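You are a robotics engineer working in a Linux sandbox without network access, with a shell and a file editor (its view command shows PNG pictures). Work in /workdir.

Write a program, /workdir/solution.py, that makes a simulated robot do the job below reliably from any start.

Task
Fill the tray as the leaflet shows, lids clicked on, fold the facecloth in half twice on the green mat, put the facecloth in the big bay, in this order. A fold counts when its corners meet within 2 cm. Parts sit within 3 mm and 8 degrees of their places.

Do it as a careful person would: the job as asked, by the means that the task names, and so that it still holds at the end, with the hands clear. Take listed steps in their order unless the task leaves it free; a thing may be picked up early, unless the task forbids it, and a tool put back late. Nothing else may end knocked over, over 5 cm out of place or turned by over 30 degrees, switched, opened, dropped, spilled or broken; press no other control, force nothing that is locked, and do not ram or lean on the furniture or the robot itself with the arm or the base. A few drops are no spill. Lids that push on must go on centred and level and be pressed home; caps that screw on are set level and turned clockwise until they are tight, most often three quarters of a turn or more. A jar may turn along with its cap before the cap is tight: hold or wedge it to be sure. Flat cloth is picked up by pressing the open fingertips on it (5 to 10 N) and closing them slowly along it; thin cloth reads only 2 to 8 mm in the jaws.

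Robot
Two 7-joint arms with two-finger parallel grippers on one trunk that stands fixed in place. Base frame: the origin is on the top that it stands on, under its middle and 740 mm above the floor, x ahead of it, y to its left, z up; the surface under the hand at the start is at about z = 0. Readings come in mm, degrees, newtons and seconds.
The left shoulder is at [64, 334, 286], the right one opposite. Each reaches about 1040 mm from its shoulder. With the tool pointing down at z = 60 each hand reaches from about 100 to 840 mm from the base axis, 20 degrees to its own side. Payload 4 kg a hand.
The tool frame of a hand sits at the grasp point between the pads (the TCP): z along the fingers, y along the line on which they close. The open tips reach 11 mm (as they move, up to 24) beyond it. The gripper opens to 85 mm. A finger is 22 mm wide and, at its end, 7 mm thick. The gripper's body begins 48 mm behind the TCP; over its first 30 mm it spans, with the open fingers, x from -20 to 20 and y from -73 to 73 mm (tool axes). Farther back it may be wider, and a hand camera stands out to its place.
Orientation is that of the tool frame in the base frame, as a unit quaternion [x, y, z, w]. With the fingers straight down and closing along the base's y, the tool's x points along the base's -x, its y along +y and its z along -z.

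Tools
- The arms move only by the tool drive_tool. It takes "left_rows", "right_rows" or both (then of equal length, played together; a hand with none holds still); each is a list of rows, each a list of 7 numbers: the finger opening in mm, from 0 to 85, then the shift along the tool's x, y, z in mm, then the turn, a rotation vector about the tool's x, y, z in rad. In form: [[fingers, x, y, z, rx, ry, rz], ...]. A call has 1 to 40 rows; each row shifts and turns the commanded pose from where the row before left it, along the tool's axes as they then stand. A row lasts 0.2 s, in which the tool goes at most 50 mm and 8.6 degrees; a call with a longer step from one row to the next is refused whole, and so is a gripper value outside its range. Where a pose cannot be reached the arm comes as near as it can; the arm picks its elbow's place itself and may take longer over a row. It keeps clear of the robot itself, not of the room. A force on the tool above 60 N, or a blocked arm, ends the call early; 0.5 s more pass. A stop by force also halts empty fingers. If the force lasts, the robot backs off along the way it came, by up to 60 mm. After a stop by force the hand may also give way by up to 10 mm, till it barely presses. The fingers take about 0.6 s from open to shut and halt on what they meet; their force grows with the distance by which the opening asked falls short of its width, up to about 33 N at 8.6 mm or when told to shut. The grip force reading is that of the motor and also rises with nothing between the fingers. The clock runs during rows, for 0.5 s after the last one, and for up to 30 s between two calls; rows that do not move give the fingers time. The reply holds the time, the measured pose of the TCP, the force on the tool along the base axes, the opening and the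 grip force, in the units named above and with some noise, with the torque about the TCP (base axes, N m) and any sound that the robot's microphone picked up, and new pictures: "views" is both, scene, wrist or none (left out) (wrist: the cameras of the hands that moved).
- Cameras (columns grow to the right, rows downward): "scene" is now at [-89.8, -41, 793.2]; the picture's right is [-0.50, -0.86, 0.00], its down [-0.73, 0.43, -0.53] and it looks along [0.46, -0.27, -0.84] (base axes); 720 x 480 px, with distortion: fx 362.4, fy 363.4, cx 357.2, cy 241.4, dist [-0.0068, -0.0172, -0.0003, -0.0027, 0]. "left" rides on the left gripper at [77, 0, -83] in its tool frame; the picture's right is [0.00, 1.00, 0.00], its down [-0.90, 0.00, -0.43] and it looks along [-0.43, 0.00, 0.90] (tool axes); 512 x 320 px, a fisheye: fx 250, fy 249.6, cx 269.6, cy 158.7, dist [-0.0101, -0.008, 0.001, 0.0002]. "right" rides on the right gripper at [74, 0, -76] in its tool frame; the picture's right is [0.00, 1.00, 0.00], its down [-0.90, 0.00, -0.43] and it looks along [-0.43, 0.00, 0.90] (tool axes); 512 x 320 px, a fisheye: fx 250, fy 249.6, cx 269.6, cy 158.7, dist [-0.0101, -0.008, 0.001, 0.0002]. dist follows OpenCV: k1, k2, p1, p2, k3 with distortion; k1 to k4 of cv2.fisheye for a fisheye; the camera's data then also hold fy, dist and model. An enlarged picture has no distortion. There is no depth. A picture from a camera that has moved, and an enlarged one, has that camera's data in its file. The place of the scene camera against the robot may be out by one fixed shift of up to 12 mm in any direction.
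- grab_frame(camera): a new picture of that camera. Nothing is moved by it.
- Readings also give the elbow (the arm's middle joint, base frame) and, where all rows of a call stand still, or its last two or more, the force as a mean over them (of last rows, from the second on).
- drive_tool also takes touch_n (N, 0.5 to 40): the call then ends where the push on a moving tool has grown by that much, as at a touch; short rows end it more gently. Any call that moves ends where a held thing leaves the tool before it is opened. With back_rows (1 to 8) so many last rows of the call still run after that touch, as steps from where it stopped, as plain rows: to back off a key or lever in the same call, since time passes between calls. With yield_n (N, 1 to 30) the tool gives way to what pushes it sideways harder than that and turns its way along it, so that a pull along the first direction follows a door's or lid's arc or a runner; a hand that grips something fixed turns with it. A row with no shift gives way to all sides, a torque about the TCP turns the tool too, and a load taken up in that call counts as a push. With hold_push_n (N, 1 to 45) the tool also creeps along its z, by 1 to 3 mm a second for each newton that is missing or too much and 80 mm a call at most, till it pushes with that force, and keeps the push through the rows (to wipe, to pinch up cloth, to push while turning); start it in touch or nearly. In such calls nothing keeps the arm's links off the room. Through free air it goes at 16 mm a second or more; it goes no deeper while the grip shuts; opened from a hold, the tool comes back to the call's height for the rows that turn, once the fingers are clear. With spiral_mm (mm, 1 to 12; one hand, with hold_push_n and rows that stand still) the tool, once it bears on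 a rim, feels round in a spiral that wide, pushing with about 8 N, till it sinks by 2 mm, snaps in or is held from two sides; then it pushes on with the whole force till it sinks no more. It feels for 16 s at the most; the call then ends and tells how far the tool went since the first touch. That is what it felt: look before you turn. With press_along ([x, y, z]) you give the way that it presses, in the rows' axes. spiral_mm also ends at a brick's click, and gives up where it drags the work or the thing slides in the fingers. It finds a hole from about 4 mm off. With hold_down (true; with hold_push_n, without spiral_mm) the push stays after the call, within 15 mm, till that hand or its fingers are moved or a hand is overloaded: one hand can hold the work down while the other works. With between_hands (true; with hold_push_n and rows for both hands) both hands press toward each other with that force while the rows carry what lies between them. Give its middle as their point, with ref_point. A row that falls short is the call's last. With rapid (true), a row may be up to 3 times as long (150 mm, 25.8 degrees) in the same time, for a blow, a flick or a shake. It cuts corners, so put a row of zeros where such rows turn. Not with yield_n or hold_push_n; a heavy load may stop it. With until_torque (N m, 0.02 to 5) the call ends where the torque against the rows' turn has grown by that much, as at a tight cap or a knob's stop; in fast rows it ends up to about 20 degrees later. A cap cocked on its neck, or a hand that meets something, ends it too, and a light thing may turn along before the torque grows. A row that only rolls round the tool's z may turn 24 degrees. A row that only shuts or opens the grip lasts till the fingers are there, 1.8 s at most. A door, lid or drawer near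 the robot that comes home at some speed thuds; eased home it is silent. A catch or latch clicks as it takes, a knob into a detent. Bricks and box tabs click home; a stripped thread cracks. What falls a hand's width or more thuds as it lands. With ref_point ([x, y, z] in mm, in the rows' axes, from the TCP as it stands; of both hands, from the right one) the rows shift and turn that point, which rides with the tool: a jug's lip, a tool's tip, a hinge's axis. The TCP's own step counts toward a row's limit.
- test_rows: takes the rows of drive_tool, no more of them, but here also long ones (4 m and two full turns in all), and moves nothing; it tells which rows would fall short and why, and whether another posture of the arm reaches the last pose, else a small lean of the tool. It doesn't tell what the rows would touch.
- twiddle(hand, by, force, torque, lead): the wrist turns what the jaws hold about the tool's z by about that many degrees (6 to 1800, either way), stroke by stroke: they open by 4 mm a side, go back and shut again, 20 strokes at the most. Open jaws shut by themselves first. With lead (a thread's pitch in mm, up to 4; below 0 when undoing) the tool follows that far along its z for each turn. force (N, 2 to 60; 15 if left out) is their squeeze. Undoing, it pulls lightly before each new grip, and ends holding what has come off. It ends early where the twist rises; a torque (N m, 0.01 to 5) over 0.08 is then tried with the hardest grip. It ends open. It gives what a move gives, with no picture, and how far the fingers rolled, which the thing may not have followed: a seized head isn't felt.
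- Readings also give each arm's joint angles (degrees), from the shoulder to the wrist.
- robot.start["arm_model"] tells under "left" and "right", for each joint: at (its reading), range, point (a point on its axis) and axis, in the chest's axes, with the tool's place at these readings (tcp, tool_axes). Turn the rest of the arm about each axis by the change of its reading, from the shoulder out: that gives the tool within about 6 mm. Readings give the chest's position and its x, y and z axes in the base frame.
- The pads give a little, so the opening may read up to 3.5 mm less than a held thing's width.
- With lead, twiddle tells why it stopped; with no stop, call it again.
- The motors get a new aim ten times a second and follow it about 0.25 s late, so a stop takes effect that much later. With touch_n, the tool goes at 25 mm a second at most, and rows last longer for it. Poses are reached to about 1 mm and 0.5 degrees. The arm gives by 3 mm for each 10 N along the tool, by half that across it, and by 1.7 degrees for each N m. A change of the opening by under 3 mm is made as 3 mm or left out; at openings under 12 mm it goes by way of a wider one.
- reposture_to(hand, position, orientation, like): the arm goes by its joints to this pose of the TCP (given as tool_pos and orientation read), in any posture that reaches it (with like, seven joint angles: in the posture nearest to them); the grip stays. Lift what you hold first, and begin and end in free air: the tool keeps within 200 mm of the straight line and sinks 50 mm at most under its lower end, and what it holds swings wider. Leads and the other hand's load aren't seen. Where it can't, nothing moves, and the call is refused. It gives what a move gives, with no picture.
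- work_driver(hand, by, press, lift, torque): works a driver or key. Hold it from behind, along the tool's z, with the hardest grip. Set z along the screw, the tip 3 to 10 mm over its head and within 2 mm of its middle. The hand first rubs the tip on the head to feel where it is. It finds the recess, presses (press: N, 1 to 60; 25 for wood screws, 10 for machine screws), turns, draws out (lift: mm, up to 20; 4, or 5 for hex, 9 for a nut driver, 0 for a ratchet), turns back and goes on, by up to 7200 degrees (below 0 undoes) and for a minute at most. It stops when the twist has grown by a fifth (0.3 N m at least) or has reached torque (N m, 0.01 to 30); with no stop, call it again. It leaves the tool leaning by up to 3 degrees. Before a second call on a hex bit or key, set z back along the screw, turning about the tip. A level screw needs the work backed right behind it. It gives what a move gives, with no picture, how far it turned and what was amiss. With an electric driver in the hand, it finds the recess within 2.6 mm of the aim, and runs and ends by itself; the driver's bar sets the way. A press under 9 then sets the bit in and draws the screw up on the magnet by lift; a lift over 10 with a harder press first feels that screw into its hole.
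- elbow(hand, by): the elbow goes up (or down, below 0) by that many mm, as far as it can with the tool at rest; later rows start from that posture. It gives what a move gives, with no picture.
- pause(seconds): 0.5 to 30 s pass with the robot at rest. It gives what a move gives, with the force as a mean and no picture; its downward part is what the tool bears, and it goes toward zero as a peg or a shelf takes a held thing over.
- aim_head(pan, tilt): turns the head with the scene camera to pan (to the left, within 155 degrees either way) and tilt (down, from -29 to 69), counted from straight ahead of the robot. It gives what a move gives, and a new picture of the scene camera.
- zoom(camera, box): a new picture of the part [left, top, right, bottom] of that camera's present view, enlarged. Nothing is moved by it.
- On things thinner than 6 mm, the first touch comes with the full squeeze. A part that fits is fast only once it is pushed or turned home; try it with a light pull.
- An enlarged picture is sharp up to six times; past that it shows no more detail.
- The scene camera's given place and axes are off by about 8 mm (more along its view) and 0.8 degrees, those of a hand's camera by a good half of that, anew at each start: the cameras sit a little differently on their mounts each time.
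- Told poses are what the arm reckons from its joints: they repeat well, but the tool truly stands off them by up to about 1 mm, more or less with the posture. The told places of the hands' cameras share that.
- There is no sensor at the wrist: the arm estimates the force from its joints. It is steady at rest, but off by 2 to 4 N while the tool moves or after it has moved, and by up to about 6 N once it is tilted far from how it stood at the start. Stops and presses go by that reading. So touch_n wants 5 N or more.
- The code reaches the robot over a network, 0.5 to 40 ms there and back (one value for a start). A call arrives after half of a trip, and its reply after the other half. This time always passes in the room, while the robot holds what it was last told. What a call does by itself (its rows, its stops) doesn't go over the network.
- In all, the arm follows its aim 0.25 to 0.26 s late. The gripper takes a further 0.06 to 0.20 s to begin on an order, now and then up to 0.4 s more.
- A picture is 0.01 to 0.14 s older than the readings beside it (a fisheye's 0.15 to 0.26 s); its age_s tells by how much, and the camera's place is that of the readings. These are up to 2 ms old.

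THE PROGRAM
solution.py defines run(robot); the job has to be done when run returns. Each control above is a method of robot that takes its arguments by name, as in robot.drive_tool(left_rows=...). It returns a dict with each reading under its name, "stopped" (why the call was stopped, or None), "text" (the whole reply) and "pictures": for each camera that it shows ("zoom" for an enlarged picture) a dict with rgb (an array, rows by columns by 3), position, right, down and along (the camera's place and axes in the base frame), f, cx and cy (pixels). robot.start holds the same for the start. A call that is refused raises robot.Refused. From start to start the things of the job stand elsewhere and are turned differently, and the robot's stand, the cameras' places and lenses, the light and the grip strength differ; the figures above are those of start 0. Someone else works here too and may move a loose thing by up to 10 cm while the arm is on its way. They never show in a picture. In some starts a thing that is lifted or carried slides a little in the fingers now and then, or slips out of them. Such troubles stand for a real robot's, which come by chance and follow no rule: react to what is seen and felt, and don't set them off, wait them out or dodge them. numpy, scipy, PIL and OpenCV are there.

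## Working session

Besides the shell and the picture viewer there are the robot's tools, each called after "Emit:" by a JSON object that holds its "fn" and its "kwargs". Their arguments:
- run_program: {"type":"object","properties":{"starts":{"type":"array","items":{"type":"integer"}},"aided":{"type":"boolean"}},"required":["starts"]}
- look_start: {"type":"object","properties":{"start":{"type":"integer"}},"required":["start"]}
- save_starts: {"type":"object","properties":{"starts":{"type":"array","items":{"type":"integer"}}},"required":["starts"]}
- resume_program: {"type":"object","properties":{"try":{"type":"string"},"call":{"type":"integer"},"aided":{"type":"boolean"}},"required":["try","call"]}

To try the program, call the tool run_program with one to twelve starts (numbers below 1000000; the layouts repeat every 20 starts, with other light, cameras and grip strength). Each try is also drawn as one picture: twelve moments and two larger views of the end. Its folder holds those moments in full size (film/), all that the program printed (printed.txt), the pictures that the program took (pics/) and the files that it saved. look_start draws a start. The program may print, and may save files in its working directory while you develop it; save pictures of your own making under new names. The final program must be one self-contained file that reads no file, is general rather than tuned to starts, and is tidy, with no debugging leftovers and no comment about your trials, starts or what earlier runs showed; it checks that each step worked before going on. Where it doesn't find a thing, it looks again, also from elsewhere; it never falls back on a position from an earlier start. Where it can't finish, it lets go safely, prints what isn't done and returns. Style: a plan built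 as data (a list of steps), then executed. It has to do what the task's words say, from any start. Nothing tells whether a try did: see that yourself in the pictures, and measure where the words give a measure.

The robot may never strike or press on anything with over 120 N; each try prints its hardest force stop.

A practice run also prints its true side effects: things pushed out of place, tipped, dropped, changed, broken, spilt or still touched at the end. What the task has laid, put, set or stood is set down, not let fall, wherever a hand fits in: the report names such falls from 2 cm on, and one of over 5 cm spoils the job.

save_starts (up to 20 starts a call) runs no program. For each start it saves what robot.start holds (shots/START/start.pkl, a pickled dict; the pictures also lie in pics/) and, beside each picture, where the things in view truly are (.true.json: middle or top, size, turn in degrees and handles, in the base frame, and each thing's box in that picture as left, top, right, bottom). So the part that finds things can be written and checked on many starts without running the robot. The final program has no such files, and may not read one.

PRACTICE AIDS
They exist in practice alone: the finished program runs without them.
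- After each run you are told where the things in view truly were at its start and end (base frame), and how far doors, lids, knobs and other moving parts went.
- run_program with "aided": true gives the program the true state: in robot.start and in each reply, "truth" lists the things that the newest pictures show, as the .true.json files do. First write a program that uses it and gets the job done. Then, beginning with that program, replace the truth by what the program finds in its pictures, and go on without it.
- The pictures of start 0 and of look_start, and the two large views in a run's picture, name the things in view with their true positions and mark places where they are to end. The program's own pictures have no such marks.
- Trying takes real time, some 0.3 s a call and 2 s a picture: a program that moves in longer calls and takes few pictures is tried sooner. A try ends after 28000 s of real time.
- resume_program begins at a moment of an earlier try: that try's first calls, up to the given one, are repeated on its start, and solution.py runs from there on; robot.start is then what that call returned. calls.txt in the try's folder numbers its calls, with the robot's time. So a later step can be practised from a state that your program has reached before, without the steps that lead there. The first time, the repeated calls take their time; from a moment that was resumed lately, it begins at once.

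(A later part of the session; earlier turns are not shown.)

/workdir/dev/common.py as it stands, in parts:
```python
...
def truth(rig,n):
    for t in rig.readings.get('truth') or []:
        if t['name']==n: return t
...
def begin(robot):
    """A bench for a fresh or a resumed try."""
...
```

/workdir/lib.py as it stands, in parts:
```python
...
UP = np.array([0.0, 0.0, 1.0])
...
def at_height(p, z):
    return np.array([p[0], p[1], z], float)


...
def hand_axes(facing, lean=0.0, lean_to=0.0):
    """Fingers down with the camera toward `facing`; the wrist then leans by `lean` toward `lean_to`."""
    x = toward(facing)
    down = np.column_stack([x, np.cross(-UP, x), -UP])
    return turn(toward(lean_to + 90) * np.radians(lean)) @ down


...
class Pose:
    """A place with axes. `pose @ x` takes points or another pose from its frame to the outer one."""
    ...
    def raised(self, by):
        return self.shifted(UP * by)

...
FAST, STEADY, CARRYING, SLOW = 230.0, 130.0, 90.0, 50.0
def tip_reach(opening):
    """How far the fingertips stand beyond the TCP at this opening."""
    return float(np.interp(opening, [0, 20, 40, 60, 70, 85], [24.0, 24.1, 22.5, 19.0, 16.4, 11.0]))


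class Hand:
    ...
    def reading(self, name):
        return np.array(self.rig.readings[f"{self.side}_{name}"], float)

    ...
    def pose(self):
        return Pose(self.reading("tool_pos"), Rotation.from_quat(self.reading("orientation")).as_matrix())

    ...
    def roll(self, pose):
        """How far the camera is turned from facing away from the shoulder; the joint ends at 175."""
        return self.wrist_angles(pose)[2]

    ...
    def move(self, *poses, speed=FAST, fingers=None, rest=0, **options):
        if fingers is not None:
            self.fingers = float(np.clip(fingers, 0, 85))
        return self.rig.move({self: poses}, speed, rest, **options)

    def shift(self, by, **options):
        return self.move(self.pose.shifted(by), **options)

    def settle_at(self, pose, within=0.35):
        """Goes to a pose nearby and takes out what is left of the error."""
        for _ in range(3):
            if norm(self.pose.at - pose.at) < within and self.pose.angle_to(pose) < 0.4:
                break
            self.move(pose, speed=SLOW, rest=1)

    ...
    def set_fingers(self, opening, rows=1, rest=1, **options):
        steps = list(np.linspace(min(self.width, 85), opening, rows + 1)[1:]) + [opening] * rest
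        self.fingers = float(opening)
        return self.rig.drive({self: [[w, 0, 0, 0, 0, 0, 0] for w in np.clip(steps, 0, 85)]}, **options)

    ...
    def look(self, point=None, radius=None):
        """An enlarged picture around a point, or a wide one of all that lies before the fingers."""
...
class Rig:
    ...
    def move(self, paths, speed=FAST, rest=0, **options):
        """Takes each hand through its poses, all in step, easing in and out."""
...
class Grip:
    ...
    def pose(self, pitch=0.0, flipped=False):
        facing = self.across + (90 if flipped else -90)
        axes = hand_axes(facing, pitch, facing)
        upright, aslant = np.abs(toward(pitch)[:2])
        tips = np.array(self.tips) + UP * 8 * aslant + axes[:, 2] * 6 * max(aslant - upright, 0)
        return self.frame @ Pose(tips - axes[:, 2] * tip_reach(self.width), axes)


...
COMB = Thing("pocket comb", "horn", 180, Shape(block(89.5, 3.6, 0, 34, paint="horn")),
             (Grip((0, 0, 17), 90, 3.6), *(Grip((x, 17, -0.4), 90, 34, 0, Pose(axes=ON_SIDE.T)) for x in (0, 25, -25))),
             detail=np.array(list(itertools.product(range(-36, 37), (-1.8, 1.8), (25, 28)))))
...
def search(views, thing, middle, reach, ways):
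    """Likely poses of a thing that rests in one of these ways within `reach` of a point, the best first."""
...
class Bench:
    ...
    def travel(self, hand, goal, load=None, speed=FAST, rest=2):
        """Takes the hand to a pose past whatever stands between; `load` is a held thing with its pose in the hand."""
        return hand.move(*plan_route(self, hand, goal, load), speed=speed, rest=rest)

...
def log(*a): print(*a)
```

```bash
cd /workdir && cat > lg.sh <<'E'
#!/bin/bash
# lg.sh RUN FROM_PATTERN starts...
r=$1; p=$2; shift; shift
for s in "$@"; do echo "=== $s"; sed -n "/$p/,\$p" runs/${r}_start$s/log.txt | sed "s/{'name.*'centre'/{/; s/'size': \[[^]]*\], //; s/'foot_top_z'/z/" | cut -c1-150 | grep -E "DROP|SLIPPED|fallen|busy|plan [0-9-]+ [0-9]|gripped|NUDGE|DONE|FAILED|MISSED|MOVED|STOP|END|SPIRAL|seated|Error" ; done
E
chmod +x lg.sh; ./lg.sh 030 'DROP' 121 124 125 127
```

```text
=== 121
  DROP at 19 27
  SLIPPED 64 [-9.1 -104.7 68.9] {: [341.0, -569.0, 35.0], 'yaw': 100.0, 'tilt': 8, z: [18.0, 51.0]}
  fallen soap bar 0.56 TRUE[-1.4 -1. -0.] yaw 1 tilt 8/9 [18.7 -103.1 35.] 81
  plan 0 8 slant 6 pitch 4 w 39
  gripped 38.9 [1. -0.2 -0.2]
  seated d[-1.1 1.8 0.3] r[1.5 -0.6 0.7]
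DONE soap bar 826.4
  plan 0 23 slant 16 pitch 16 w 57
  gripped 56.8 [1. 0.6 0.]
  seated d[0.5 -0.2 0.6] r[0.1 -0.1 0.1]
DONE soap case lid 908.97
  plan 0 4 slant 0 pitch 0 w 4
  gripped 3.9 [-0.3 0.2 -0.6]
  seated d[0. 0.1 0.6] r[0.7 -0.4 -0.1]
DONE pocket comb 983.66
  plan 0 4 slant 0 pitch 0 w 9
  gripped 9.9 [0.6 0.3 -0.5]
  DROP at 15 29
  SLIPPED 168 [140. -18.6 125.1] {: [500.0, -595.0, 60.0], 'yaw': -46.0, 'tilt': 6, z: [-1.0, 121.0]}
  fallen toothbrush 0.63 TRUE[0.8 -0.1 -1.] yaw -31 tilt 0/0 [156.8 -7.3 59.] 185
  plan 0 3 slant 0 pitch 0 w 9
  gripped 9.9 [0.5 0.3 -1.6]
  seated d[-0.3 0.4 0.] r[-0.4 0.4 -2.4]
DONE toothbrush 1233.04
  plan 0 1 slant 0 pitch 0 w 24
  gripped 23.9 [0.9 -0.8 0.9]
  seated d[0.9 -0.8 0.9] r[0.3 -0.6 -3.4]
DONE toothbrush cap 1300.54
  plan 0 5 slant 0 pitch 0 w 14
  gripped 15.2 [0.9 -0.4 -1.2]
  seated d[1.5 -1.5 -0.4] r[-0.3 -0.4 -2.5]
DONE toothpaste tube 1374.08
  plan 0 1 slant 0 pitch 0 w 17
  gripped 16.8 [0.9 1.1 -1.4]
  DROP at 24 47
  SLIPPED 268 [60. 53.1 62.] {: [484.0, -507.0, 34.0], 'yaw': -56.0, 'tilt': 0, z: [8.0, 60.0]}
  fallen balm stick 0.54 TRUE[-0.4 -0.4 1.7] yaw -0 tilt 0/1 [76.8 42.5 35.8] 285
  plan 0 4 slant 0 pitch 0 w 17
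  gripped 16.8 [0.2 -1. 0.2]
  seated d[0.5 0.3 1.2] r[-0.2 -0. 0.3]
DONE balm stick 1718.24
  plan 0 4 slant 0 pitch 0 w 18
  gripped 17.9 [1.6 -1. -0.7]
  DROP at 18 37
  SLIPPED 319 [53.5 42.3 48.7] {: [474.0, -499.0, 19.0], 'yaw': 17.0, 'tilt': 0, z: [8.0, 30.0]}
  busy 0.0140 0.0050
  fallen balm cap 0.52 TRUE[0.5 1.1 -0.5] yaw 0 tilt 0/178 [64.7 43.4 18.5] 336
  NUDGE -160.0 [0.5 0.7 0.5] [-0.5 -0.3 0.5]
  busy 0.0201 0.0332
  fallen balm cap 0.54 TRUE[0.3 1.1 0.] yaw -0 tilt 90/89 [61.5 23.5 17.] 356
  plan 100 17 slant 1 pitch 88 w 18
  gripped 17.2 [1.1 -0.8 -1.1]
  busy 0.0364 0.0217
  fallen balm cap 0.56 TRUE[-0.4 1.4 0.9] yaw -0 tilt 90/91 [29.1 91. 17.8] 392
  plan 0 81 slant 31 pitch 60 w 18
  plan -41 74 slant 47 pitch 44 w 18
  gripped 17.2 [2.2 -1.6 -0.8]
    if time.time()-T0>CAP[0]: raise TimeoutError
TimeoutError
END 985.2 3026.43
=== 124
  DROP at 18 26
  SLIPPED 64 [6.2 -123.3 74.4] {: [333.0, -594.0, 36.0], 'yaw': 165.0, 'tilt': 4, z: [22.0, 50.0]}
  fallen soap bar 0.71 TRUE[-0. -0.7 0.2] yaw 0 tilt 5/5 [30.9 -124.6 36.2] 81
  plan 0 5 slant 5 pitch 0 w 39
  gripped 38.8 [1.3 -2.2 0.8]
  seated d[-1.1 1.8 0.4] r[1.7 -1.3 0.]
DONE soap bar 843.13
  plan 0 3 slant 0 pitch 0 w 57
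  gripped 56.6 [-0.1 0. 0.4]
  seated d[-0. 0.3 0.7] r[0. -0.2 -0.2]
DONE soap case lid 923.02
  plan 0 5 slant 0 pitch 0 w 4
  gripped 4.2 [-0.2 -1.3 -1.5]
  seated d[-0.1 0.8 0.2] r[0.1 0.3 -0.3]
DONE pocket comb 994.97
  plan 0 5 slant 0 pitch 0 w 9
  gripped 9.9 [-0.1 -1.3 1.6]
  DROP at 15 23
  SLIPPED 163 [109.8 -62.8 154.8] {: [456.0, -618.0, 63.0], 'yaw': -20.0, 'tilt': 0, z: [3.0, 122.0]}
  fallen toothbrush 0.72 TRUE[-0.3 -0.9 -0.4] yaw -4 tilt 0/1 [134.6 -54.9 59.6] 180
  plan 0 4 slant 0 pitch 0 w 9
  gripped 9.9 [0.4 0.5 1.3]
  seated d[-0.3 -0.8 0.] r[-0.4 0.3 0.3]
DONE toothbrush 1221.62
  plan 0 1 slant 0 pitch 0 w 24
  gripped 23.6 [-0.6 0.2 1.3]
  seated d[0.8 -0.4 0.7] r[0.3 -0.3 0.9]
DONE toothbrush cap 1310.67
  plan 0 7 slant 0 pitch 0 w 14
  gripped 15.6 [-1.6 -0.5 1.4]
  seated d[0.5 -1.1 -0.3] r[0.1 0.2 0.1]
DONE toothpaste tube 1384.66
  plan 0 1 slant 0 pitch 0 w 17
  gripped 16.7 [-0.9 -2. 1.4]
  DROP at 22 37
  SLIPPED 260 [22.2 9.6 78.6] {: [431.0, -484.0, 35.0], 'yaw': 29.0, 'tilt': 11, z: [7.0, 63.0]}
  fallen balm stick 0.7 TRUE[-0.8 -1.3 0.2] yaw 0 tilt 90/90 [27.7 -6.6 17.2] 277
  plan 100 13 slant 2 pitch 92 w 17
  gripped 16.7 [-1.4 -1. 0.9]
  fallen balm stick 0.67 TRUE[-0. -2.2 1.1] yaw 0 tilt 90/90 [29.1 91.8 17.1] 315
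  plan -40 74 slant 46 pitch 44 w 17
  gripped 16.7 [2.6 -1.7 -0.3]
  fallen balm stick 0.67 TRUE[0.1 -0.6 1.2] yaw -0 tilt 0/0 [30.1 93.6 35.2] 350
  plan 0 3 slant 0 pitch 0 w 17
  gripped 16.7 [-0.1 -1.2 1.]
  seated d[-0.1 0.1 1.2] r[0. 0.1 4.9]
DONE balm stick 2342.23
  plan 0 4 slant 0 pitch 0 w 18
  gripped 17.1 [0.4 0. 0.]
  DROP at 8 31
  SLIPPED 385 [211.5 -139.6 40.7] {: [467.0, -753.0, 11.0], 'yaw': 58.0, 'tilt': 0, z: [0.0, 22.0]}
  busy 0.0069 0.0050
  fallen balm cap 0.77 TRUE[-0.6 -0.9 0.] yaw -0 tilt 0/180 [237.3 -143.1 11.] 402
  plan 100 73 slant 56 pitch 124 w 18
  gripped 17.5 [-0.8 -4.3 0.3]
  busy 0.0332 0.0139
  fallen balm cap 0.68 TRUE[-0. -1.6 0.5] yaw 0 tilt 90/89 [30. 92.2 17.5] 438
  plan 0 85 slant 33 pitch 56 w 18
    if time.time()-T0>CAP[0]: raise TimeoutError
TimeoutError
END 983.4 3016.98
=== 125
  DROP at 7 27
  SLIPPED 91 [92.1 56.9 71.1] {: [533.0, -543.0, 24.0], 'yaw': 46.0, 'tilt': 30, z: [0.0, 47.0]}
  fallen soap case lid 0.8 TRUE[-0.7 1. -0.2] yaw -1 tilt 30/30 [133.5 54.2 23.8] 108
  plan 0 24 slant 31 pitch 8 w 57
  gripped 56.9 [1.5 -0.2 1.1]
  seated d[0. 0.1 0.8] r[-0.1 -0.3 -0.]
DONE soap case lid 1013.05
  plan 0 5 slant 0 pitch 0 w 4
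  gripped 3.9 [2.2 -1.7 0.4]
  DROP at 29 35
  SLIPPED 146 [-28.8 -33. 80.5] {: [377.0, -481.0, 25.0], 'yaw': -32.0, 'tilt': 0, z: [8.0, 42.0]}
  busy 0.0686 0.0436
  fallen pocket comb 0.39 TRUE[-5.4 -7.4 2.7] yaw -0 tilt 0/30 [-17.5 -22.5 27.7] 163
  plan 0 23 slant 30 pitch 0 w 4
  busy 0.0564 0.0096
  fallen pocket comb 0.45 TRUE[-0.8 -0.6 0.1] yaw -0 tilt 0/0 [-19. -14.4 25.1] 182
  plan 0 26 slant 4 pitch 4 w 4
  gripped 3.9 [2.2 -0.8 0.1]
  seated d[0.9 -0.7 -0.6] r[0.2 0.1 -0.5]
DONE pocket comb 1446.19
  plan 0 4 slant 0 pitch 0 w 9
  gripped 10.1 [1.7 -1.5 -1.1]
  seated d[-1.1 -0.5 0.] r[-0.5 0.3 0.2]
DONE toothbrush 1534.02
  plan 0 1 slant 0 pitch 0 w 24
  gripped 24.2 [1.4 1. -0.6]
  seated d[0.2 -0.7 0.8] r[0.7 -0. 4.3]
DONE toothbrush cap 1614.53
  plan 0 13 slant 8 pitch 8 w 14
  gripped 15.2 [0.8 0.3 1.7]
  DROP at 25 33
  SLIPPED 263 [110.2 -123.6 124.2] {: [401.0, -658.0, 45.0], 'yaw': 120.0, 'tilt': 0, z: [0.0, 90.0]}
  fallen toothpaste tube 0.73 TRUE[-0.4 0.2 0.4] yaw 0 tilt 0/0 [124. -121.4 45.4] 280
  plan 0 11 slant 0 pitch 0 w 14
  gripped 15.6 [1.7 0.6 -0.9]
  seated d[1.6 -1.6 -0.4] r[-0.5 -0.2 -0.1]
DONE toothpaste tube 1945.41
  plan 0 0 slant 0 pitch 0 w 17
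  gripped 16.8 [1.6 2.4 0.1]
  seated d[0.2 -0.2 1.3] r[-0.5 -0.3 -1.4]
DONE balm stick 2017.78
  plan 0 4 slant 0 pitch 0 w 18
  gripped 17.6 [1. 1.2 0.6]
  DROP at 34 38
  SLIPPED 339 [29. -97.7 102.8] {: [391.0, -553.0, 17.0], 'yaw': 141.0, 'tilt': 90, z: [5.0, 29.0]}
  busy 0.0125 0.0050
  fallen balm cap 0.66 TRUE[0. 0.2 0.7] yaw -0 tilt 90/90 [37.8 -54.2 17.8] 356
  STOP 357 stopped in row 32 (right hand): the force on the tool passed its limit at 74 N (the readings are from after the stop); the commanded pose i
  NUDGE 60.0 [8. -6.6 63.3] [1.2 0.5 1.5]
  busy 0.0050 0.0076
  fallen balm cap 0.51 TRUE[-82.4 -33.4 55.8] yaw 0 tilt 90/146 [3.8 -136.4 72.8] 376
  plan 100 47 slant 24 pitch 124 w 18
  busy 0.0074 0.0050
  fallen balm cap 0.52 TRUE[-87.1 -34.4 64.8] yaw -0 tilt 90/141 [1.2 -140.4 81.9] 396
  plan 100 35 slant 17 pitch 124 w 18
    if time.time()-T0>CAP[0]: raise TimeoutError
TimeoutError
END 952.4 3054.55
=== 127
  DROP at 23 24
  SLIPPED 89 [-49. -120.1 78.1] {: [281.0, -535.0, 24.0], 'yaw': -44.0, 'tilt': 0, z: [12.0, 35.0]}
  fallen soap bar 0.71 TRUE[-0.2 -0.3 0.2] yaw 0 tilt 0/3 [-47.9 -119.2 24.2] 106
  plan 0 31 slant 2 pitch 4 w 67
  gripped 66.9 [-2.6 2.1 8.7]
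  seated d[1.5 1. 0.1] r[2.1 -1.2 -0.2]
DONE soap bar 1165.2
  plan 0 1 slant 0 pitch 0 w 57
  gripped 56.8 [-0.5 -0.4 -0.2]
  seated d[-0.2 0.4 0.6] r[0.3 -0.1 -0.2]
DONE soap case lid 1249.28
  plan 0 5 slant 0 pitch 0 w 4
  gripped 4.0 [1.2 0.1 0.9]
  STOP 165 stopped in row 8 (right hand): the held thing left the tool; the commanded pose is now the measured one
  SLIPPED 165 [193.5 82.1 58.8] {: [601.0, -562.0, 2.0], 'yaw': 46.0, 'tilt': 90, z: [0.0, 4.0]}
  busy 0.0828 0.0040
  fallen pocket comb 0.53 TRUE[0.1 -0.5 0.5] yaw 0 tilt 90/97 [198.4 87.1 2.5] 182
  plan 40 91 slant 40 pitch 90 w 34
  gripped 32.3 [-2.4 0. 13.7]
  STOP 194 stopped in row 16 (right hand): the held thing left the tool; the commanded pose is now the measured one
  SLIPPED 194 [74.7 79.1 72.] {: [601.0, -562.0, 2.0], 'yaw': 45.0, 'tilt': 90, z: [0.0, 4.0]}
  busy 0.0772 0.0059
  fallen pocket comb 0.49 TRUE[-0.3 -0.1 0.] yaw 0 tilt 90/93 [197.9 87.1 2.] 211
  NUDGE 100.0 [0.7 -0.2 -0.] [0.1 -0.2 1.1]
  busy 0.0716 0.0053
  fallen pocket comb 0.53 TRUE[-0.3 0.1 0.1] yaw -0 tilt 90/93 [189.3 94.4 2.1] 231
  NUDGE 80.0 [-0.1 -0.2 -0.] [-1.5 -0.7 1.3]
  busy 0.0686 0.0050
  fallen pocket comb 0.53 TRUE[-0.6 -0.2 -0.1] yaw -0 tilt 90/93 [182.9 104.5 1.9] 251
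  NUDGE -160.0 [0.7 -0.6 0.1] [-0.2 -0.4 2.1]
  busy 0.0596 0.0049
  fallen pocket comb 0.48 TRUE[-0.6 -0.9 0.2] yaw 0 tilt 90/89 [176.3 91.4 2.2] 271
  NUDGE 40.0 [-0.3 0.9 0.3] [-0.8 -0.1 1.4]
  busy 0.0625 0.0057
  fallen pocket comb 0.5 TRUE[-0.6 0. 0.] yaw -0 tilt 90/93 [176.4 94.1 2.] 299
    if time.time()-T0>CAP[0]: raise TimeoutError
TimeoutError
END 933.1 3061.54
```

```bash
cd /workdir && ./lg.sh 030 'DROP' 126 128 129 130 131 | grep -v "DROP\|seated"
```

```text
=== 126
  SLIPPED 42 [-47.9 -97.1 62.] {: [280.0, -535.0, 18.0], 'yaw': -45.0, 'tilt': 0, z: [8.0, 27.0]}
  fallen soap case 0.7 TRUE[-0.8 1.6 -3.] yaw -1 tilt 0/3 [-50.1 -120.7 15.] 59
  plan 0 3 slant 0 pitch 0 w 3
  gripped 2.7 [-1.5 -4.1 1.7]
DONE soap case 863.92
  plan 0 3 slant 0 pitch 0 w 39
  gripped 39.3 [1.3 -3.1 -2.]
  plan 0 26 slant 1 pitch 0 w 67
  gripped 67.2 [0. -1.9 6.8]
DONE soap bar 1040.7
  plan 0 59 slant 13 pitch 4 w 57
  gripped 58.5 [0.7 -3.2 -0.4]
DONE soap case lid 1181.13
  plan 0 4 slant 0 pitch 0 w 4
  gripped 3.9 [-0.7 -2.7 -0.2]
  SLIPPED 179 [20.2 58.3 60.9] {: [475.0, -467.0, 25.0], 'yaw': -12.0, 'tilt': 1, z: [8.0, 42.0]}
  busy 0.0635 0.0076
  fallen pocket comb 0.43 TRUE[0.4 1.1 0.4] yaw -1 tilt 0/1 [40.2 66.1 25.4] 196
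  plan 0 6 slant 0 pitch 0 w 4
  gripped 3.9 [0.8 -2.6 -1.4]
  STOP 208 stopped in row 11 (right hand): the held thing left the tool; the commanded pose is now the measured one
  SLIPPED 208 [-30.5 -18.9 80.9] {: [388.0, -482.0, 10.0], 'yaw': -37.0, 'tilt': 90, z: [8.0, 12.0]}
  busy 0.0045 0.0858
  fallen pocket comb 0.58 TRUE[0.2 0.8 0.1] yaw 0 tilt 90/90 [-10.4 -6.5 10.1] 225
  NUDGE 40.0 [0.3 -0.9 0.3] [-0.4 -2.7 1.7]
  busy 0.0050 0.0854
  fallen pocket comb 0.6 TRUE[-0.5 1.1 -0.1] yaw 0 tilt 90/92 [-11.1 -6.8 10.] 245
  NUDGE 60.0 [-0.2 -0.1 0.2] [-0.5 -3.9 1.4]
  busy 0.0050 0.0868
  fallen pocket comb 0.6 TRUE[-0.4 0.9 -0.] yaw 0 tilt 90/92 [-10.9 -6.8 10.] 265
  NUDGE -20.0 [-0.6 0.3 0.2] [-0.3 -2.9 1.9]
  busy 0.0048 0.0869
  fallen pocket comb 0.58 TRUE[0.4 0.4 -0.3] yaw 0 tilt 90/93 [-9.9 -6.6 9.7] 285
  NUDGE 100.0 [-0.1 0.3 0.1] [-3.2 -1.8 1.]
  busy 0.0044 0.0862
  fallen pocket comb 0.59 TRUE[-0.3 1.3 0.] yaw 0 tilt 90/91 [-11.1 -6.5 10.] 305
  NUDGE 80.0 [-0.3 -0.5 0.2] [-1.7 -3.4 0.2]
  busy 0.0062 0.0892
  fallen pocket comb 0.6 TRUE[-0.2 1. -0.3] yaw 0 tilt 90/91 [-10.8 -6.6 9.7] 325
  plan 200 11 slant 0 pitch 90 w 34
  gripped 23.1 [-3.8 -7.1 9.5]
  MISSED [-0.4 -2.2 2.8] 46.5
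  busy 0.0047 0.0860
  fallen pocket comb 0.6 TRUE[-0.3 0.2 -0.2] yaw 0 tilt 90/92 [-11.1 -6.6 9.8] 353
  plan 200 10 slant 0 pitch 90 w 34
    if time.time()-T0>CAP[0]: raise TimeoutError
TimeoutError
END 994.2 3014.86
=== 128
  SLIPPED 91 [9.6 -51.7 77.9] {: [378.0, -536.0, 36.0], 'yaw': -8.0, 'tilt': 20, z: [9.0, 62.0]}
  fallen soap case lid 0.79 TRUE[-1.5 -0.1 -0.5] yaw -0 tilt 20/20 [21.4 -51.8 35.5] 108
  plan 0 24 slant 20 pitch 0 w 57
  gripped 56.8 [1.1 -1.4 2.5]
DONE soap case lid 1057.06
  plan 0 6 slant 0 pitch 0 w 4
  gripped 4.0 [2.5 -1.9 2.9]
  SLIPPED 143 [159.3 36.6 53.1] {: [549.0, -567.0, 2.0], 'yaw': 23.0, 'tilt': 90, z: [0.0, 4.0]}
  busy 0.0095 0.1098
  fallen pocket comb 0.59 TRUE[-1.8 -0.4 -0.1] yaw 0 tilt 90/89 [163.9 47.4 1.9] 160
  NUDGE -100.0 [-0.2 0.3 0.1] [1.7 0.2 4.]
  busy 0.0065 0.1040
  fallen pocket comb 0.59 TRUE[-1.5 0.6 -0.4] yaw 0 tilt 90/92 [165.6 44.8 1.7] 180
  NUDGE -80.0 [0.5 0.1 -0.1] [1.8 0.6 2.3]
  busy 0.0068 0.0960
  fallen pocket comb 0.59 TRUE[-2.2 0.2 -0.4] yaw 0 tilt 90/92 [169.6 42.6 1.6] 200
  plan 200 24 slant 0 pitch 90 w 34
  busy 0.1055 0.0063
  fallen pocket comb 0.59 TRUE[-1.8 -0.4 -0.3] yaw -0 tilt 90/88 [168.4 -33.3 1.7] 222
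  plan 200 15 slant 0 pitch 90 w 34
  gripped 22.4 [0.9 1.9 11.7]
  MISSED [1. 1. 3.2] 46.0
  busy 0.0991 0.0063
  fallen pocket comb 0.59 TRUE[-1.9 -0. 0.6] yaw -1 tilt 90/92 [175.8 -35.1 2.7] 251
  NUDGE -160.0 [0.6 0.1 -0.] [-0.6 -1.2 3.9]
  busy 0.0901 0.0069
  fallen pocket comb 0.58 TRUE[-1.8 -0. 0.7] yaw -0 tilt 90/93 [167.5 -50.6 2.7] 271
    if time.time()-T0>CAP[0]: raise TimeoutError
TimeoutError
END 854.2 3049.83
=== 129
  SLIPPED 42 [153.2 -111.9 77.2] {: [429.0, -673.0, 10.0], 'yaw': 67.0, 'tilt': 0, z: [0.0, 19.0]}
  fallen soap case 0.77 TRUE[-0.8 0.7 0.1] yaw 0 tilt 0/0 [153.8 -113.2 10.1] 59
  plan 0 2 slant 0 pitch 0 w 3
  gripped 2.8 [-2.5 -2.4 0.]
  STOP 68 stopped in row 5 (right hand): the held thing left the tool; the commanded pose is now the measured one
  SLIPPED 68 [166.8 -107.9 76.2] {: [431.0, -674.0, 10.0], 'yaw': 66.0, 'tilt': 0, z: [0.0, 19.0]}
  fallen soap case 0.77 TRUE[-0.8 0.4 0.1] yaw 1 tilt 0/0 [156.2 -112.7 10.1] 85
  plan 0 2 slant 0 pitch 0 w 3
  gripped 2.8 [0.1 -0.8 1.7]
DONE soap case 1052.13
  plan 0 1 slant 0 pitch 0 w 39
  gripped 38.8 [-0.3 -2.4 1.6]
DONE soap bar 1128.43
  plan 0 21 slant 6 pitch 0 w 57
  gripped 57.7 [0.8 -2.5 -1.]
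DONE soap case lid 1230.75
  plan 0 5 slant 0 pitch 0 w 4
  gripped 4.0 [0. -1.4 -1.3]
  SLIPPED 173 [190.8 100. 118.] {: [619.0, -556.0, 17.0], 'yaw': 33.0, 'tilt': 0, z: [0.0, 34.0]}
  busy 0.0016 0.0297
  fallen pocket comb 0.55 TRUE[87.5 18.8 68.6] yaw 12 tilt 0/11 [255.6 178.9 85.6] 190
  plan 0 10 slant 8 pitch 4 w 4
  gripped 0.0 [-1.4 -0.3 -0.4]
  MISSED [0.2 -0.4 0.] 16.1
  busy 0.0840 0.0064
  fallen pocket comb 0.57 TRUE[-0.5 0.1 -0.1] yaw 0 tilt 0/1 [206.4 103.6 16.9] 219
  plan 0 5 slant 0 pitch 0 w 4
  gripped 4.0 [-2.1 -1.8 -0.9]
  busy 0.0653 0.0065
  fallen pocket comb 0.43 TRUE[-0.7 1.4 0.] yaw -0 tilt 0/1 [27.6 92.9 25.] 274
  plan 0 6 slant 0 pitch 0 w 4
  gripped 4.0 [-1.8 -0.5 -1.]
DONE pocket comb 2305.83
  plan 0 4 slant 0 pitch 0 w 9
  gripped 9.9 [-1.2 -2.1 -0.3]
DONE toothbrush 2377.52
  plan 0 1 slant 0 pitch 0 w 24
  gripped 23.2 [1.1 -1.6 0.3]
  SLIPPED 331 [104.1 52.2 99.9] {: [522.0, -528.0, 32.0], 'yaw': -86.0, 'tilt': 0, z: [0.0, 64.0]}
  busy 0.0030 0.0050
  fallen toothbrush cap 0.79 TRUE[-0.9 0.9 -0.4] yaw 0 tilt 0/0 [117.2 55.5 31.6] 348
  plan 0 2 slant 0 pitch 0 w 24
  gripped 23.9 [-0.5 -1. -1.9]
DONE toothbrush cap 2620.04
  plan 0 4 slant 0 pitch 0 w 14
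  gripped 15.5 [-1.1 -1.1 -2.8]
DONE toothpaste tube 2681.73
  plan 0 4 slant 4 pitch 4 w 17
  gripped 16.7 [-0.5 -3.3 0.]
  SLIPPED 408 [22.9 -140.2 82.9] {: [315.0, -602.0, 49.0], 'yaw': -63.0, 'tilt': 32, z: [21.0, 77.0]}
  fallen balm stick 0.7 TRUE[0.6 1.4 0.9] yaw -0 tilt 77/77 [23.1 -128.3 22.9] 425
  NUDGE 80.0 [0.3 0. -2.2] [-3. -0.9 0.1]
    if time.time()-T0>CAP[0]: raise TimeoutError
TimeoutError
END 981.8 3023.28
=== 130
  SLIPPED 63 [-47.8 -120.4 73.5] {: [288.0, -546.0, 32.0], 'yaw': -45.0, 'tilt': 16, z: [12.0, 52.0]}
  fallen soap bar 0.68 TRUE[0.9 -0.6 0.6] yaw 0 tilt 16/16 [-35. -121.8 32.6] 80
  plan 0 11 slant 4 pitch 12 w 39
  gripped 38.8 [1.2 1.7 0.8]
DONE soap bar 947.72
  plan 0 44 slant 10 pitch 4 w 57
  gripped 58.0 [0.6 1.4 0.9]
DONE soap case lid 1046.71
  plan 0 4 slant 0 pitch 0 w 4
  gripped 4.0 [0.2 -0.2 0.1]
DONE pocket comb 1130.92
  plan 0 4 slant 0 pitch 0 w 9
  gripped 10.0 [1. 0.9 -0.2]
  SLIPPED 162 [199.2 -31.2 125.8] {: [527.0, -649.0, 60.0], 'yaw': -52.0, 'tilt': 1, z: [0.0, 119.0]}
  fallen toothbrush 0.72 TRUE[0.3 -1.1 -0.6] yaw -8 tilt 0/0 [208.9 -26.9 59.4] 179
  plan 0 3 slant 0 pitch 0 w 9
  gripped 10.0 [1.2 0.8 0.6]
DONE toothbrush 1390.88
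  plan 0 1 slant 0 pitch 0 w 24
  gripped 24.0 [0.4 1.9 2.2]
DONE toothbrush cap 1484.36
  plan 0 3 slant 0 pitch 0 w 14
  gripped 15.6 [-0.4 1.4 0.]
DONE toothpaste tube 1558.73
  plan 0 4 slant 0 pitch 0 w 17
  gripped 16.8 [-0.2 1.1 0.3]
  SLIPPED 262 [35.4 36.1 62.9] {: [469.0, -468.0, 17.0], 'yaw': -51.0, 'tilt': 90, z: [5.0, 28.0]}
  fallen balm stick 0.7 TRUE[0.8 -1.3 -0.2] yaw -0 tilt 90/90 [-70.7 72.1 16.8] 279
  NUDGE -100.0 [-0.5 -0.3 -0.6] [0.4 0.4 0.3]
  fallen balm stick 0.69 TRUE[1. -0.3 0.9] yaw 0 tilt 90/90 [-72. 72.2 16.9] 299
  NUDGE -80.0 [-0.3 -0.4 -0.7] [1.7 1.9 0.9]
  fallen balm stick 0.69 TRUE[1. -0.5 1.] yaw 0 tilt 90/90 [-71.8 72.1 17.] 319
  NUDGE -60.0 [0.1 -0.2 -1.] [0.7 0.8 1.2]
  fallen balm stick 0.69 TRUE[1.1 -0.3 0.6] yaw -0 tilt 90/90 [-71.9 72.3 16.6] 339
  NUDGE -40.0 [0.2 0.2 -0.7] [2. 1.1 1.7]
  fallen balm stick 0.7 TRUE[1.1 -0.4 0.8] yaw -0 tilt 90/90 [-71.8 72.2 16.8] 359
  NUDGE -20.0 [0.2 -0.1 -1.] [1.2 1.3 0.]
    if time.time()-T0>CAP[0]: raise TimeoutError
TimeoutError
END 948.7 3017.92
=== 131
  SLIPPED 93 [-28.8 9.8 72.1] {: [400.0, -443.0, 19.0], 'yaw': 167.0, 'tilt': 0, z: [8.0, 30.0]}
  fallen soap case lid 0.69 TRUE[1.7 -0.7 -0.3] yaw 1 tilt 0/0 [-25.8 29.6 18.7] 110
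  plan 0 4 slant 0 pitch 0 w 57
  gripped 56.8 [-0.5 0.7 1.]
DONE soap case lid 953.69
  plan 0 5 slant 0 pitch 0 w 4
  gripped 4.0 [-0.4 0.6 0.7]
  SLIPPED 145 [-29.4 -17.8 81.4] {: [386.0, -465.0, 25.0], 'yaw': -27.0, 'tilt': 0, z: [8.0, 42.0]}
  busy 0.0137 0.0598
  fallen pocket comb 0.41 TRUE[-0.9 0.7 -0.3] yaw 1 tilt 0/1 [-23.4 3.4 24.7] 162
  plan 0 6 slant 0 pitch 0 w 4
  gripped 4.0 [-1.1 0.4 0.1]
DONE pocket comb 1180.07
  plan 0 5 slant 0 pitch 0 w 9
  gripped 10.0 [-0.6 0.8 -1.3]
DONE toothbrush 1253.42
  plan 0 8 slant 8 pitch 8 w 24
  gripped 24.1 [-0.8 0.4 1.]
DONE toothbrush cap 1330.88
  plan 0 10 slant 0 pitch 0 w 14
  gripped 16.0 [-0.7 0.2 0.3]
  SLIPPED 245 [129. -141.2 119.8] {: [401.0, -688.0, 45.0], 'yaw': -35.0, 'tilt': 0, z: [0.0, 90.0]}
  fallen toothpaste tube 0.65 TRUE[0.4 0.2 0.1] yaw 1 tilt 0/0 [144.2 -143.9 45.1] 262
  plan 0 12 slant 0 pitch 0 w 14
  gripped 16.0 [-0.5 1. 1.1]
DONE toothpaste tube 1667.55
  plan 0 2 slant 0 pitch 0 w 17
  gripped 16.8 [-1.2 1.3 0.8]
DONE balm stick 1730.52
  plan 0 5 slant 0 pitch 0 w 18
  gripped 17.6 [0.2 1.4 2.6]
  SLIPPED 316 [29.5 -100.1 101.5] {: [351.0, -576.0, 54.0], 'yaw': 176.0, 'tilt': 0, z: [43.0, 65.0]}
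  busy 0.0084 0.0050
  fallen balm cap 0.5 TRUE[-43.8 -5.8 22.1] yaw 0 tilt 0/143 [2.7 -134.7 76.1] 333
  plan 100 38 slant 22 pitch 124 w 18
  busy 0.0050 0.0083
  fallen balm cap 0.47 TRUE[-42.8 -7.6 20.1] yaw -0 tilt 0/142 [4.7 -135.3 74.2] 352
  plan 100 37 slant 24 pitch 120 w 18
  busy 0.0123 0.0050
  fallen balm cap 0.47 TRUE[-1. 0.9 1.1] yaw 0 tilt 0/179 [28.7 -100. 55.1] 371
  NUDGE 160.0 [0.4 0.5 -1.2] [-1.3 0.2 0.1]
  busy 0.0115 0.0050
  fallen balm cap 0.46 TRUE[-47.1 -7.2 32.1] yaw 0 tilt 0/160 [0.7 -138.7 85.2] 391
  NUDGE -20.0 [0.1 0.2 -25.7] [-0.1 0.4 0.7]
    if time.time()-T0>CAP[0]: raise TimeoutError
TimeoutError
END 981.8 3025.16
```

```bash
cd /workdir && cat > a.py <<'E'
import glob,re,collections
names=['soap case lid','soap case','soap bar','pocket comb','toothbrush cap','toothbrush','toothpaste tube','balm stick','balm cap']
car=collections.Counter(); 
for f in sorted(glob.glob('runs/*/log.txt')):
    cur=None; n=0; ev=[]
    for l in open(f):
        for k in names:
            if l.startswith(k): cur=k; break
        if l.startswith('  gripped') and cur: car[cur]+=1; n+=1
        if 'held thing left' in l and 'STOP' in l: ev.append((cur,n,l.split('row')[1][:3]))
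        if l.startswith('  in hand'):
            m=re.search(r'd\[([^]]*)\] r\[([^]]*)\]',l)
            if m:
                d=[float(x) for x in m.group(1).split()]; r=[float(x) for x in m.group(2).split()]
                if max(map(abs,d))>4 or max(map(abs,r))>6: ev.append(('slid',cur,n,[round(x) for x in d+r]))
    if n or ev: print(f[5:-8],n,ev)
print(car,sum(car.values()))
E
python3 a.py | cut -c1-260
```

```text
005_start13 0 [(None, 0, ' 3 ')]
005_start4 0 [(None, 0, ' 4 '), (None, 0, ' 3 ')]
012_start6 0 [('toothbrush', 0, ' 11')]
013_start10 0 [('slid', 'soap case lid', 0, [1, 2, 2, -6, 0, 0]), ('pocket comb', 0, ' 16'), ('slid', 'toothpaste tube', 0, [-23, 1, 11, -1, -9, 0])]
013_start2 0 [('slid', 'soap case lid', 0, [-1, 0, 6, 0, 0, 0])]
013_start23 0 [('slid', 'pocket comb', 0, [3, 0, -2, -1, 8, 0])]
013_start6 0 [('slid', 'soap case lid', 0, [1, 2, 0, -6, 0, 0])]
013_start88 0 [('slid', 'pocket comb', 0, [0, 0, 5, 0, 5, 0]), ('toothpaste tube', 0, ' 5 '), ('balm cap', 0, ' 13')]
015_start18 0 [(None, 0, ' 11'), (None, 0, ' 4 ')]
015_start3 0 [(None, 0, ' 4 '), (None, 0, ' 4 '), (None, 0, ' 5 ')]
029_start101 0 [(None, 0, ' 40')]
030_start120 8 []
030_start121 14 []
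030_start122 7 []
030_start123 5 []
030_start124 15 []
030_start125 12 []
030_start126 8 [('slid', 'soap bar', 4, [4, 0, 3, 0, 9, 1]), ('pocket comb', 7, ' 11')]
030_start127 7 [('soap case', 1, ' 7 '), ('slid', 'soap bar', 4, [2, -1, 3, 0, 10, 0]), ('pocket comb', 6, ' 8 '), ('pocket comb', 7, ' 16')]
030_start128 6 []
030_start129 14 [('soap case', 2, ' 5 '), ('slid', 'pocket comb', 8, [-5, 0, -2, 0, -8, 1])]
030_start130 10 [('slid', 'soap case lid', 4, [1, 3, 1, -9, -1, 0])]
030_start131 12 []
Counter({'pocket comb': 26, 'soap case': 18, 'soap bar': 17, 'soap case lid': 16, 'balm stick': 10, 'toothbrush': 9, 'toothpaste tube': 8, 'toothbrush cap': 7, 'balm cap': 7}) 118
```

```bash
cd /workdir && cat build.py; sed -n 215,228p runs/030_start128/calls.txt | cut -c1-150; cat > dev/e16.py <<'E'

def run(robot):
    bench=begin(robot); rig=bench.rig; h=rig.right
    bench.poses.pop(COMB,None)
    def comb():
        h.look(); t=truth(rig,'pocket comb'); return t
    try:
        for dz,squeeze,rows in ((1.0,12,4),(1.0,3.5,4),(0.3,3.5,4),(-0.4,3.5,4),(0.3,6,8),(1.8,6,4),(-1.5,6,4)):
            t=comb()
            if t['tilt']<80: log('not flat',t); break
            facing=min((t['yaw'],t['yaw']+180),key=lambda f:abs(h.roll(Pose(t['centre'],hand_axes(f)))))
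            tool=Pose(at_height(t['centre'],tip_reach(34)+dz),hand_axes(facing))
            h.fingers=42; bench.travel(h,tool.raised(30)); h.move(tool,speed=SLOW,rest=2); h.settle_at(tool,0.3)
            a=(h.pose.at-tool.at,h.force)
            h.set_fingers(34-squeeze,rows=rows,rest=3)
            b=(h.width,h.reading('finger_force'),h.pose.at-tool.at,h.force)
            h.shift(UP*12,speed=SLOW,rest=3); t2=comb()
            log('EXP',dz,squeeze,rows,'before',*a,'closed',*b,'lifted',h.width,t2['centre'],t2['tilt'],t2['foot_top_z'])
            h.shift(-UP*11,speed=SLOW); h.set_fingers(42); h.shift(UP*40)
    except Exception: log(traceback.format_exc()[-600:])
E
python3 build.py dev/e16.py 030_start128 && python3 lint.py
```

```text
import sys,glob,re,pickle,base64,zlib,os
src=''.join(open(f).read() for f in sorted(glob.glob('/workdir/src/*.py')))
open('/workdir/lib.py','w').write(src+'\ndef log(*a): print(*a)\n')
files=[a for a in sys.argv[1:] if a.endswith('.py')]; froms=[a for a in sys.argv[1:] if not a.endswith('.py')]
if files:
    saved={}
    for run in froms:   # runs that may be resumed
        n=int(re.search(r'start(\d+)',run)[1]); d='/workdir/runs/'+run
        st=pickle.load(open(d+'/first.pkl' if os.path.exists(d+'/first.pkl') else f'/workdir/shots/{n}/start.pkl','rb'))
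        st['pictures']={k:{a:b for a,b in p.items() if a!='rgb'} for k,p in st['pictures'].items()}
        states=[]
        with open(d+'/state.pkl','rb') as f:
            while f.peek(1): states.append(pickle.load(f))
        saved[n]=(st,states)
    src+='\nSAVED=%r\n'%base64.b64encode(zlib.compress(pickle.dumps(saved)))+open('/workdir/dev/common.py').read()+''.join(open(f).read() for f in files)
else:
    src=''.join(l for l in src.splitlines(True) if not re.match(r'\s*log\(',l))
open('/workdir/solution.py','w').write(src)
compile(src,'solution.py','exec')
215 651.9 s drive_tool
216 652.0 s zoom
217 656.3 s drive_tool
218 656.3 s zoom
219 661.0 s drive_tool
220 661.1 s zoom
221 665.6 s drive_tool
222 665.6 s zoom
223 695.8 s drive_tool
224 695.9 s zoom
225 695.9 s zoom
226 698.5 s drive_tool
227 698.5 s zoom
228 698.6 s zoom
```

Emit:
{"fn": "resume_program", "kwargs": {"try": "030_start128", "call": 222, "aided": true}}

```text
start 128: the program ran to its end; ended at 758 s after 83 calls; force stops 0; side effects: none; picture: runs/031_start128/film.png
truly, at the start (base frame, mm): soap case middle [448.0, -706.0, 10.0], turned 75.0 degrees; soap bar middle [770.0, -653.0, 12.0], turned -124.0 degrees; pocket comb middle [628.0, -621.0, 25.0], turned 48.0 degrees; toothbrush middle [568.0, -687.0, 68.0], turned -42.0 degrees; toothpaste tube middle [617.0, -539.0, 45.0], turned 39.0 degrees; balm stick middle [586.0, -488.0, 26.0], turned -46.0 degrees; soap case lid middle [522.0, -589.0, 11.0], turned 42.0 degrees; toothbrush cap middle [484.0, -800.0, 32.0], turned 72.0 degrees; balm cap middle [634.0, -763.0, 11.0], turned -47.0 degrees; facecloth middle [120.0, -155.0, 22.0], its own corners [[130.0, -78.0, 17.0], [157.0, -161.0, 2.0],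 [191.0, -126.0, 20.0], [-16.0, -191.0, 5.0]], 22% lying open; green mat top [173.0, -251.0, 0.0], turned -45.0 degrees; big bay top [444.0, -440.0, 8.0], turned -45.0 degrees; tray middle [400.0, -484.0, 17.0], turned -45.0 degrees; wash set leaflet middle [672.0, -297.0, 133.0], turned -50.0 degrees; brush holder middle [610.0, -641.0, 15.0], turned -42.0 degrees
truly, at the end (base frame, mm): soap case middle [280.0, -535.0, 18.0], turned 135.0 degrees; soap bar middle [280.0, -534.0, 24.0], turned -45.0 degrees; pocket comb middle [494.0, -628.0, 2.0], turned 24.0 degrees; toothbrush middle [568.0, -687.0, 68.0], turned -42.0 degrees; toothpaste tube middle [617.0, -539.0, 45.0], turned 39.0 degrees; balm stick middle [586.0, -488.0, 26.0], turned -46.0 degrees; soap case lid middle [280.0, -535.0, 30.0], turned -45.0 degrees; toothbrush cap middle [484.0, -800.0, 32.0], turned 72.0 degrees; balm cap middle [634.0, -763.0, 11.0], turned -47.0 degrees; facecloth middle [120.0, -155.0, 22.0], its own corners [[130.0, -78.0, 17.0], [157.0, -161.0, 2.0], [191.0, -126.0, 20.0], [-16.0, -191.0, 5.0]], 22% lying open; green mat top [173.0, -251.0, 0.0], turned -45.0 degrees; big bay top [444.0, -440.0, 8.0], turned -45.0 degrees; brush holder middle [610.0, -641.0, 15.0], turned -42.0 degrees; tray middle [400.0, -484.0, 17.0], turned -45.0 degrees; wash set leaflet middle [672.0, -297.0, 133.0], turned -50.0 degrees
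```

```bash
cd /workdir; cat runs/031*/log.txt
```

```text
RESUMED pocket comb 298.8 665.6 /workdir/runs/031_start128
EXP 1.0 12 4 before [-0.5 -0.3 -0.4] [1.9 -0.6 1.9] closed 34.0 38.2 [-0.5 -0.4 -0.3] [1.8 -0.6 2.] lifted 34.0 [495.0, -627.0, 14.0] 90 [12.0, 16.0]
EXP 1.0 3.5 4 before [-0.1 0.5 0.] [2.8 -1.6 1.6] closed 34.0 13.9 [0. 0.4 0.1] [2.7 -1.6 1.9] lifted 34.0 [495.0, -627.0, 14.0] 90 [12.0, 16.0]
EXP 0.3 3.5 4 before [0.5 0.1 -0.1] [1.4 -1.4 1.6] closed 34.0 14.8 [0.6 0. 0.] [1.5 -1.3 2.4] lifted 34.0 [494.0, -627.0, 14.0] 90 [12.0, 16.0]
EXP -0.4 3.5 4 before [0.2 0. 0.2] [1.4 -1.4 3.3] closed 34.0 14.6 [0.3 -0.1 0.6] [0.9 0. 5.7] lifted 34.0 [494.0, -627.0, 14.0] 90 [12.0, 16.0]
EXP 0.3 6 8 before [0.2 0.3 -0.3] [1.8 -1.4 0.3] closed 34.0 23.5 [0.2 0.3 -0.3] [1.9 -1.4 0.5] lifted 34.0 [493.0, -627.0, 14.0] 90 [12.0, 16.0]
EXP 1.8 6 4 before [0.1 -0.2 -0.2] [1.2 -1.3 1.5] closed 34.0 24.3 [0.1 -0.2 -0.1] [1.2 -1.2 1.6] lifted 34.0 [493.0, -628.0, 14.0] 90 [12.0, 16.0]
EXP -1.5 6 4 before [-0.1 -0.1 0.3] [1.1 -2.9 5.8] closed 34.0 27.6 [1. 1.2 1.5] [0.4 -2.9 7.5] lifted 34.0 [493.0, -628.0, 12.0] 90 [10.0, 14.0]
```

```bash
cd /workdir && for s in 128 120 122 126 127; do grep -B3 -A1 "gripped [23][0-9]\.[0-9] " runs/030_start$s/log.txt | grep -A3 "measure pocket" | cut -c1-160; done; cat mont.py | head -30; cat off.py
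```

```text
  measure pocket comb 0.52 d[-0.3 -0.1 -0.] r[-0. -0. 0.] TRUE[-2.2 -0.5 -0.2] yaw -0 tilt 90/90
  measure pocket comb 0.5 d[-0. -0. -0.] r[-0. -0. -0.] TRUE[-2.2 -0.5 -0.2] yaw -0 tilt 90/90
  gripped 22.4 [0.9 1.9 11.7]
  MISSED [1. 1. 3.2] 46.0
  measure pocket comb 0.53 d[-0.7 -0.7 0.7] r[1.9 2.2 0.2] TRUE[1.1 -0.2 0.] yaw -1 tilt 90/92
  measure pocket comb 0.49 d[-0.1 0. 0.3] r[0.4 -0.9 -0.] TRUE[1. -0.1 0.4] yaw -1 tilt 90/92
  gripped 24.1 [2.1 3.7 16.3]
  MISSED [2. 3.8 2.8] 46.4
--
--
  measure pocket comb 0.54 d[0.3 0.1 0.] r[0. -0. 0.1] TRUE[1. -0.6 -0.2] yaw -1 tilt 90/90
  measure pocket comb 0.51 d[-0.1 0.2 0.] r[0. -0. 0.1] TRUE[0.9 -0.5 -0.2] yaw -1 tilt 90/90
  gripped 23.5 [-0.5 4.1 19.1]
  MISSED [1.6 3.1 5.] 46.1
  measure pocket comb 0.41 d[-0.7 -0.9 -0.] r[0. -0. 0.] TRUE[-1.4 1.7 -0.2] yaw 1 tilt 90/90
  measure pocket comb 0.39 d[-0.1 -0. -0.] r[0. -0. -0.] TRUE[-1.5 1.6 -0.2] yaw 1 tilt 90/90
  gripped 22.7 [-2.8 2.2 8.6]
  MISSED [0.2 2.2 3.3] 46.4
--
--
  measure pocket comb 0.55 d[1.2 0.2 -0.] r[-0. -0. 0.] TRUE[0.4 2. -0.2] yaw 1 tilt 90/90
  measure pocket comb 0.54 d[-0.1 0.1 -0.] r[-0. -0. -0.] TRUE[0.3 2.1 -0.2] yaw 1 tilt 90/90
  gripped 22.7 [-9.3 2.3 21.7]
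  MISSED [-0.1 3.3 4.8] 45.6
  measure pocket comb 0.38 d[-0.2 -0.5 -0.] r[-2.4 -3.2 0.8] TRUE[-0.2 0.4 -0.2] yaw 1 tilt 90/90
  measure pocket comb 0.36 d[0.1 -0. -0.] r[-0. -0. -0.] TRUE[-0.1 0.3 -0.2] yaw 1 tilt 90/90
  gripped 23.1 [-3.8 -7.1 9.5]
  MISSED [-0.4 -2.2 2.8] 46.5
  measure pocket comb 0.55 d[-0.7 -0.7 0.] r[3.7 -1. -0.4] TRUE[-0.5 -0.9 1.1] yaw -0 tilt 90/95
  measure pocket comb 0.52 d[0.1 0.2 -1.3] r[-0.2 2.8 0.1] TRUE[-0.5 -0.7 0.3] yaw -0 tilt 90/94
  gripped 32.3 [-2.4 0. 13.7]
  STOP 194 stopped in row 16 (right hand): the held thing left the tool; the commanded pose is now the measured one
import sys,cv2,numpy as np
def mont(files,out,cols=3,w=None,label=True):
    ims=[cv2.imread(f) if isinstance(f,str) else f for f in files]
    if w: ims=[cv2.resize(i,(w,int(i.shape[0]*w/i.shape[1])),interpolation=cv2.INTER_AREA) for i in ims]
    H=max(i.shape[0] for i in ims);W=max(i.shape[1] for i in ims)
    cols=min(cols,len(ims))
    rows=(len(ims)+cols-1)//cols
    M=np.zeros((rows*H,cols*W,3),np.uint8)
    for k,i in enumerate(ims):
        i=i.copy()
        if label and isinstance(files[k],str): cv2.putText(i,files[k].split('/')[-1][:-4],(3,14),0,0.5,(0,255,255),1)
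        M[k//cols*H:k//cols*H+i.shape[0],k%cols*W:k%cols*W+i.shape[1]]=i
    cv2.imwrite(out,M)
if __name__=='__main__':
    import os
    if os.path.exists('/workdir/v/m.png'): os.remove('/workdir/v/m.png')
    mont(sys.argv[3:],'/workdir/v/m.png',int(sys.argv[1]),int(sys.argv[2]))
import pickle,glob,json,sys,types,time
from lib import *
import lib
from mont import mont
np.set_printoptions(precision=2,suppress=True,linewidth=200)
def load(run):
    run=run if run.startswith('/') or run.startswith('runs') else 'runs/'+run
    files=sorted(glob.glob(run+'/pics/*_zoom.png'),key=lambda f:int(f.split('/')[-1].split('_')[0])); recs=[]
    with open(run+'/views.pkl','rb') as f:
        while True:
            try: recs.append(pickle.load(f))
            except EOFError: break
    files=files[-len(recs):] if len(files)>len(recs) else files
    TT={}; out=[]; mounts={'left':np.zeros(6),'right':np.zeros(6)}
    for r,fn in zip(recs,files):
        if r['side']=='scene': continue
        v=View.__new__(View); v.__dict__.update(r); v.file=fn
        v.rgb=cv2.imread(fn)[:,:,::-1].copy(); v.tool=Pose(*r['tool']); mounts[r['side']][:]=r['mount']; v.mount=mounts[r['side']]
        v.memo={}; o=r.get('other'); v.other_hand=[(gripper_shape(round(o[2])),Pose(*o[:2])),(wrist_shape(o[3]),Pose(*o[:2]))] if o else []
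        if 'table_tint' not in r: v.table_tint=TT.setdefault(r['side'],usual_tint(cv2.imread(run+f'/pics/000_{r["side"]}.png')[:,:,::-1]))
        out.append(v)
    return out
def tpose(v,name,z=None):
    for t in v.truth:
        if t['name']==name:
            c=t.get('centre',t.get('top')); return standing(c[0],c[1],t.get('foot_top_z',[0])[0],t['yaw'])
def draw(v,items,scale=1,sp=0.7):
    im=cv2.resize(v.rgb[:,:,::-1],None,fx=scale,fy=scale,interpolation=cv2.INTER_CUBIC).copy()
    for shape,pose in items:
        p,_=shape.outline(pose.inverse@v.eye,sp)
        for x,y in (v.project(pose@p)+.5)*scale-.5:
            if 0<=x<im.shape[1]-1 and 0<=y<im.shape[0]-1: im[int(round(y)),int(round(x))]=(255,0,255)
    return im
def uv(u,v,z=0): return np.array([(u+v)*.70711,(v-u)*.70711,z])
def touv(p): p=np.asarray(p,float); return np.stack([(p[...,0]-p[...,1])*.70711,(p[...,0]+p[...,1])*.70711,p[...,2]],-1)
import os
try: os.remove('/workdir/v/m.png')
except OSError: pass
```

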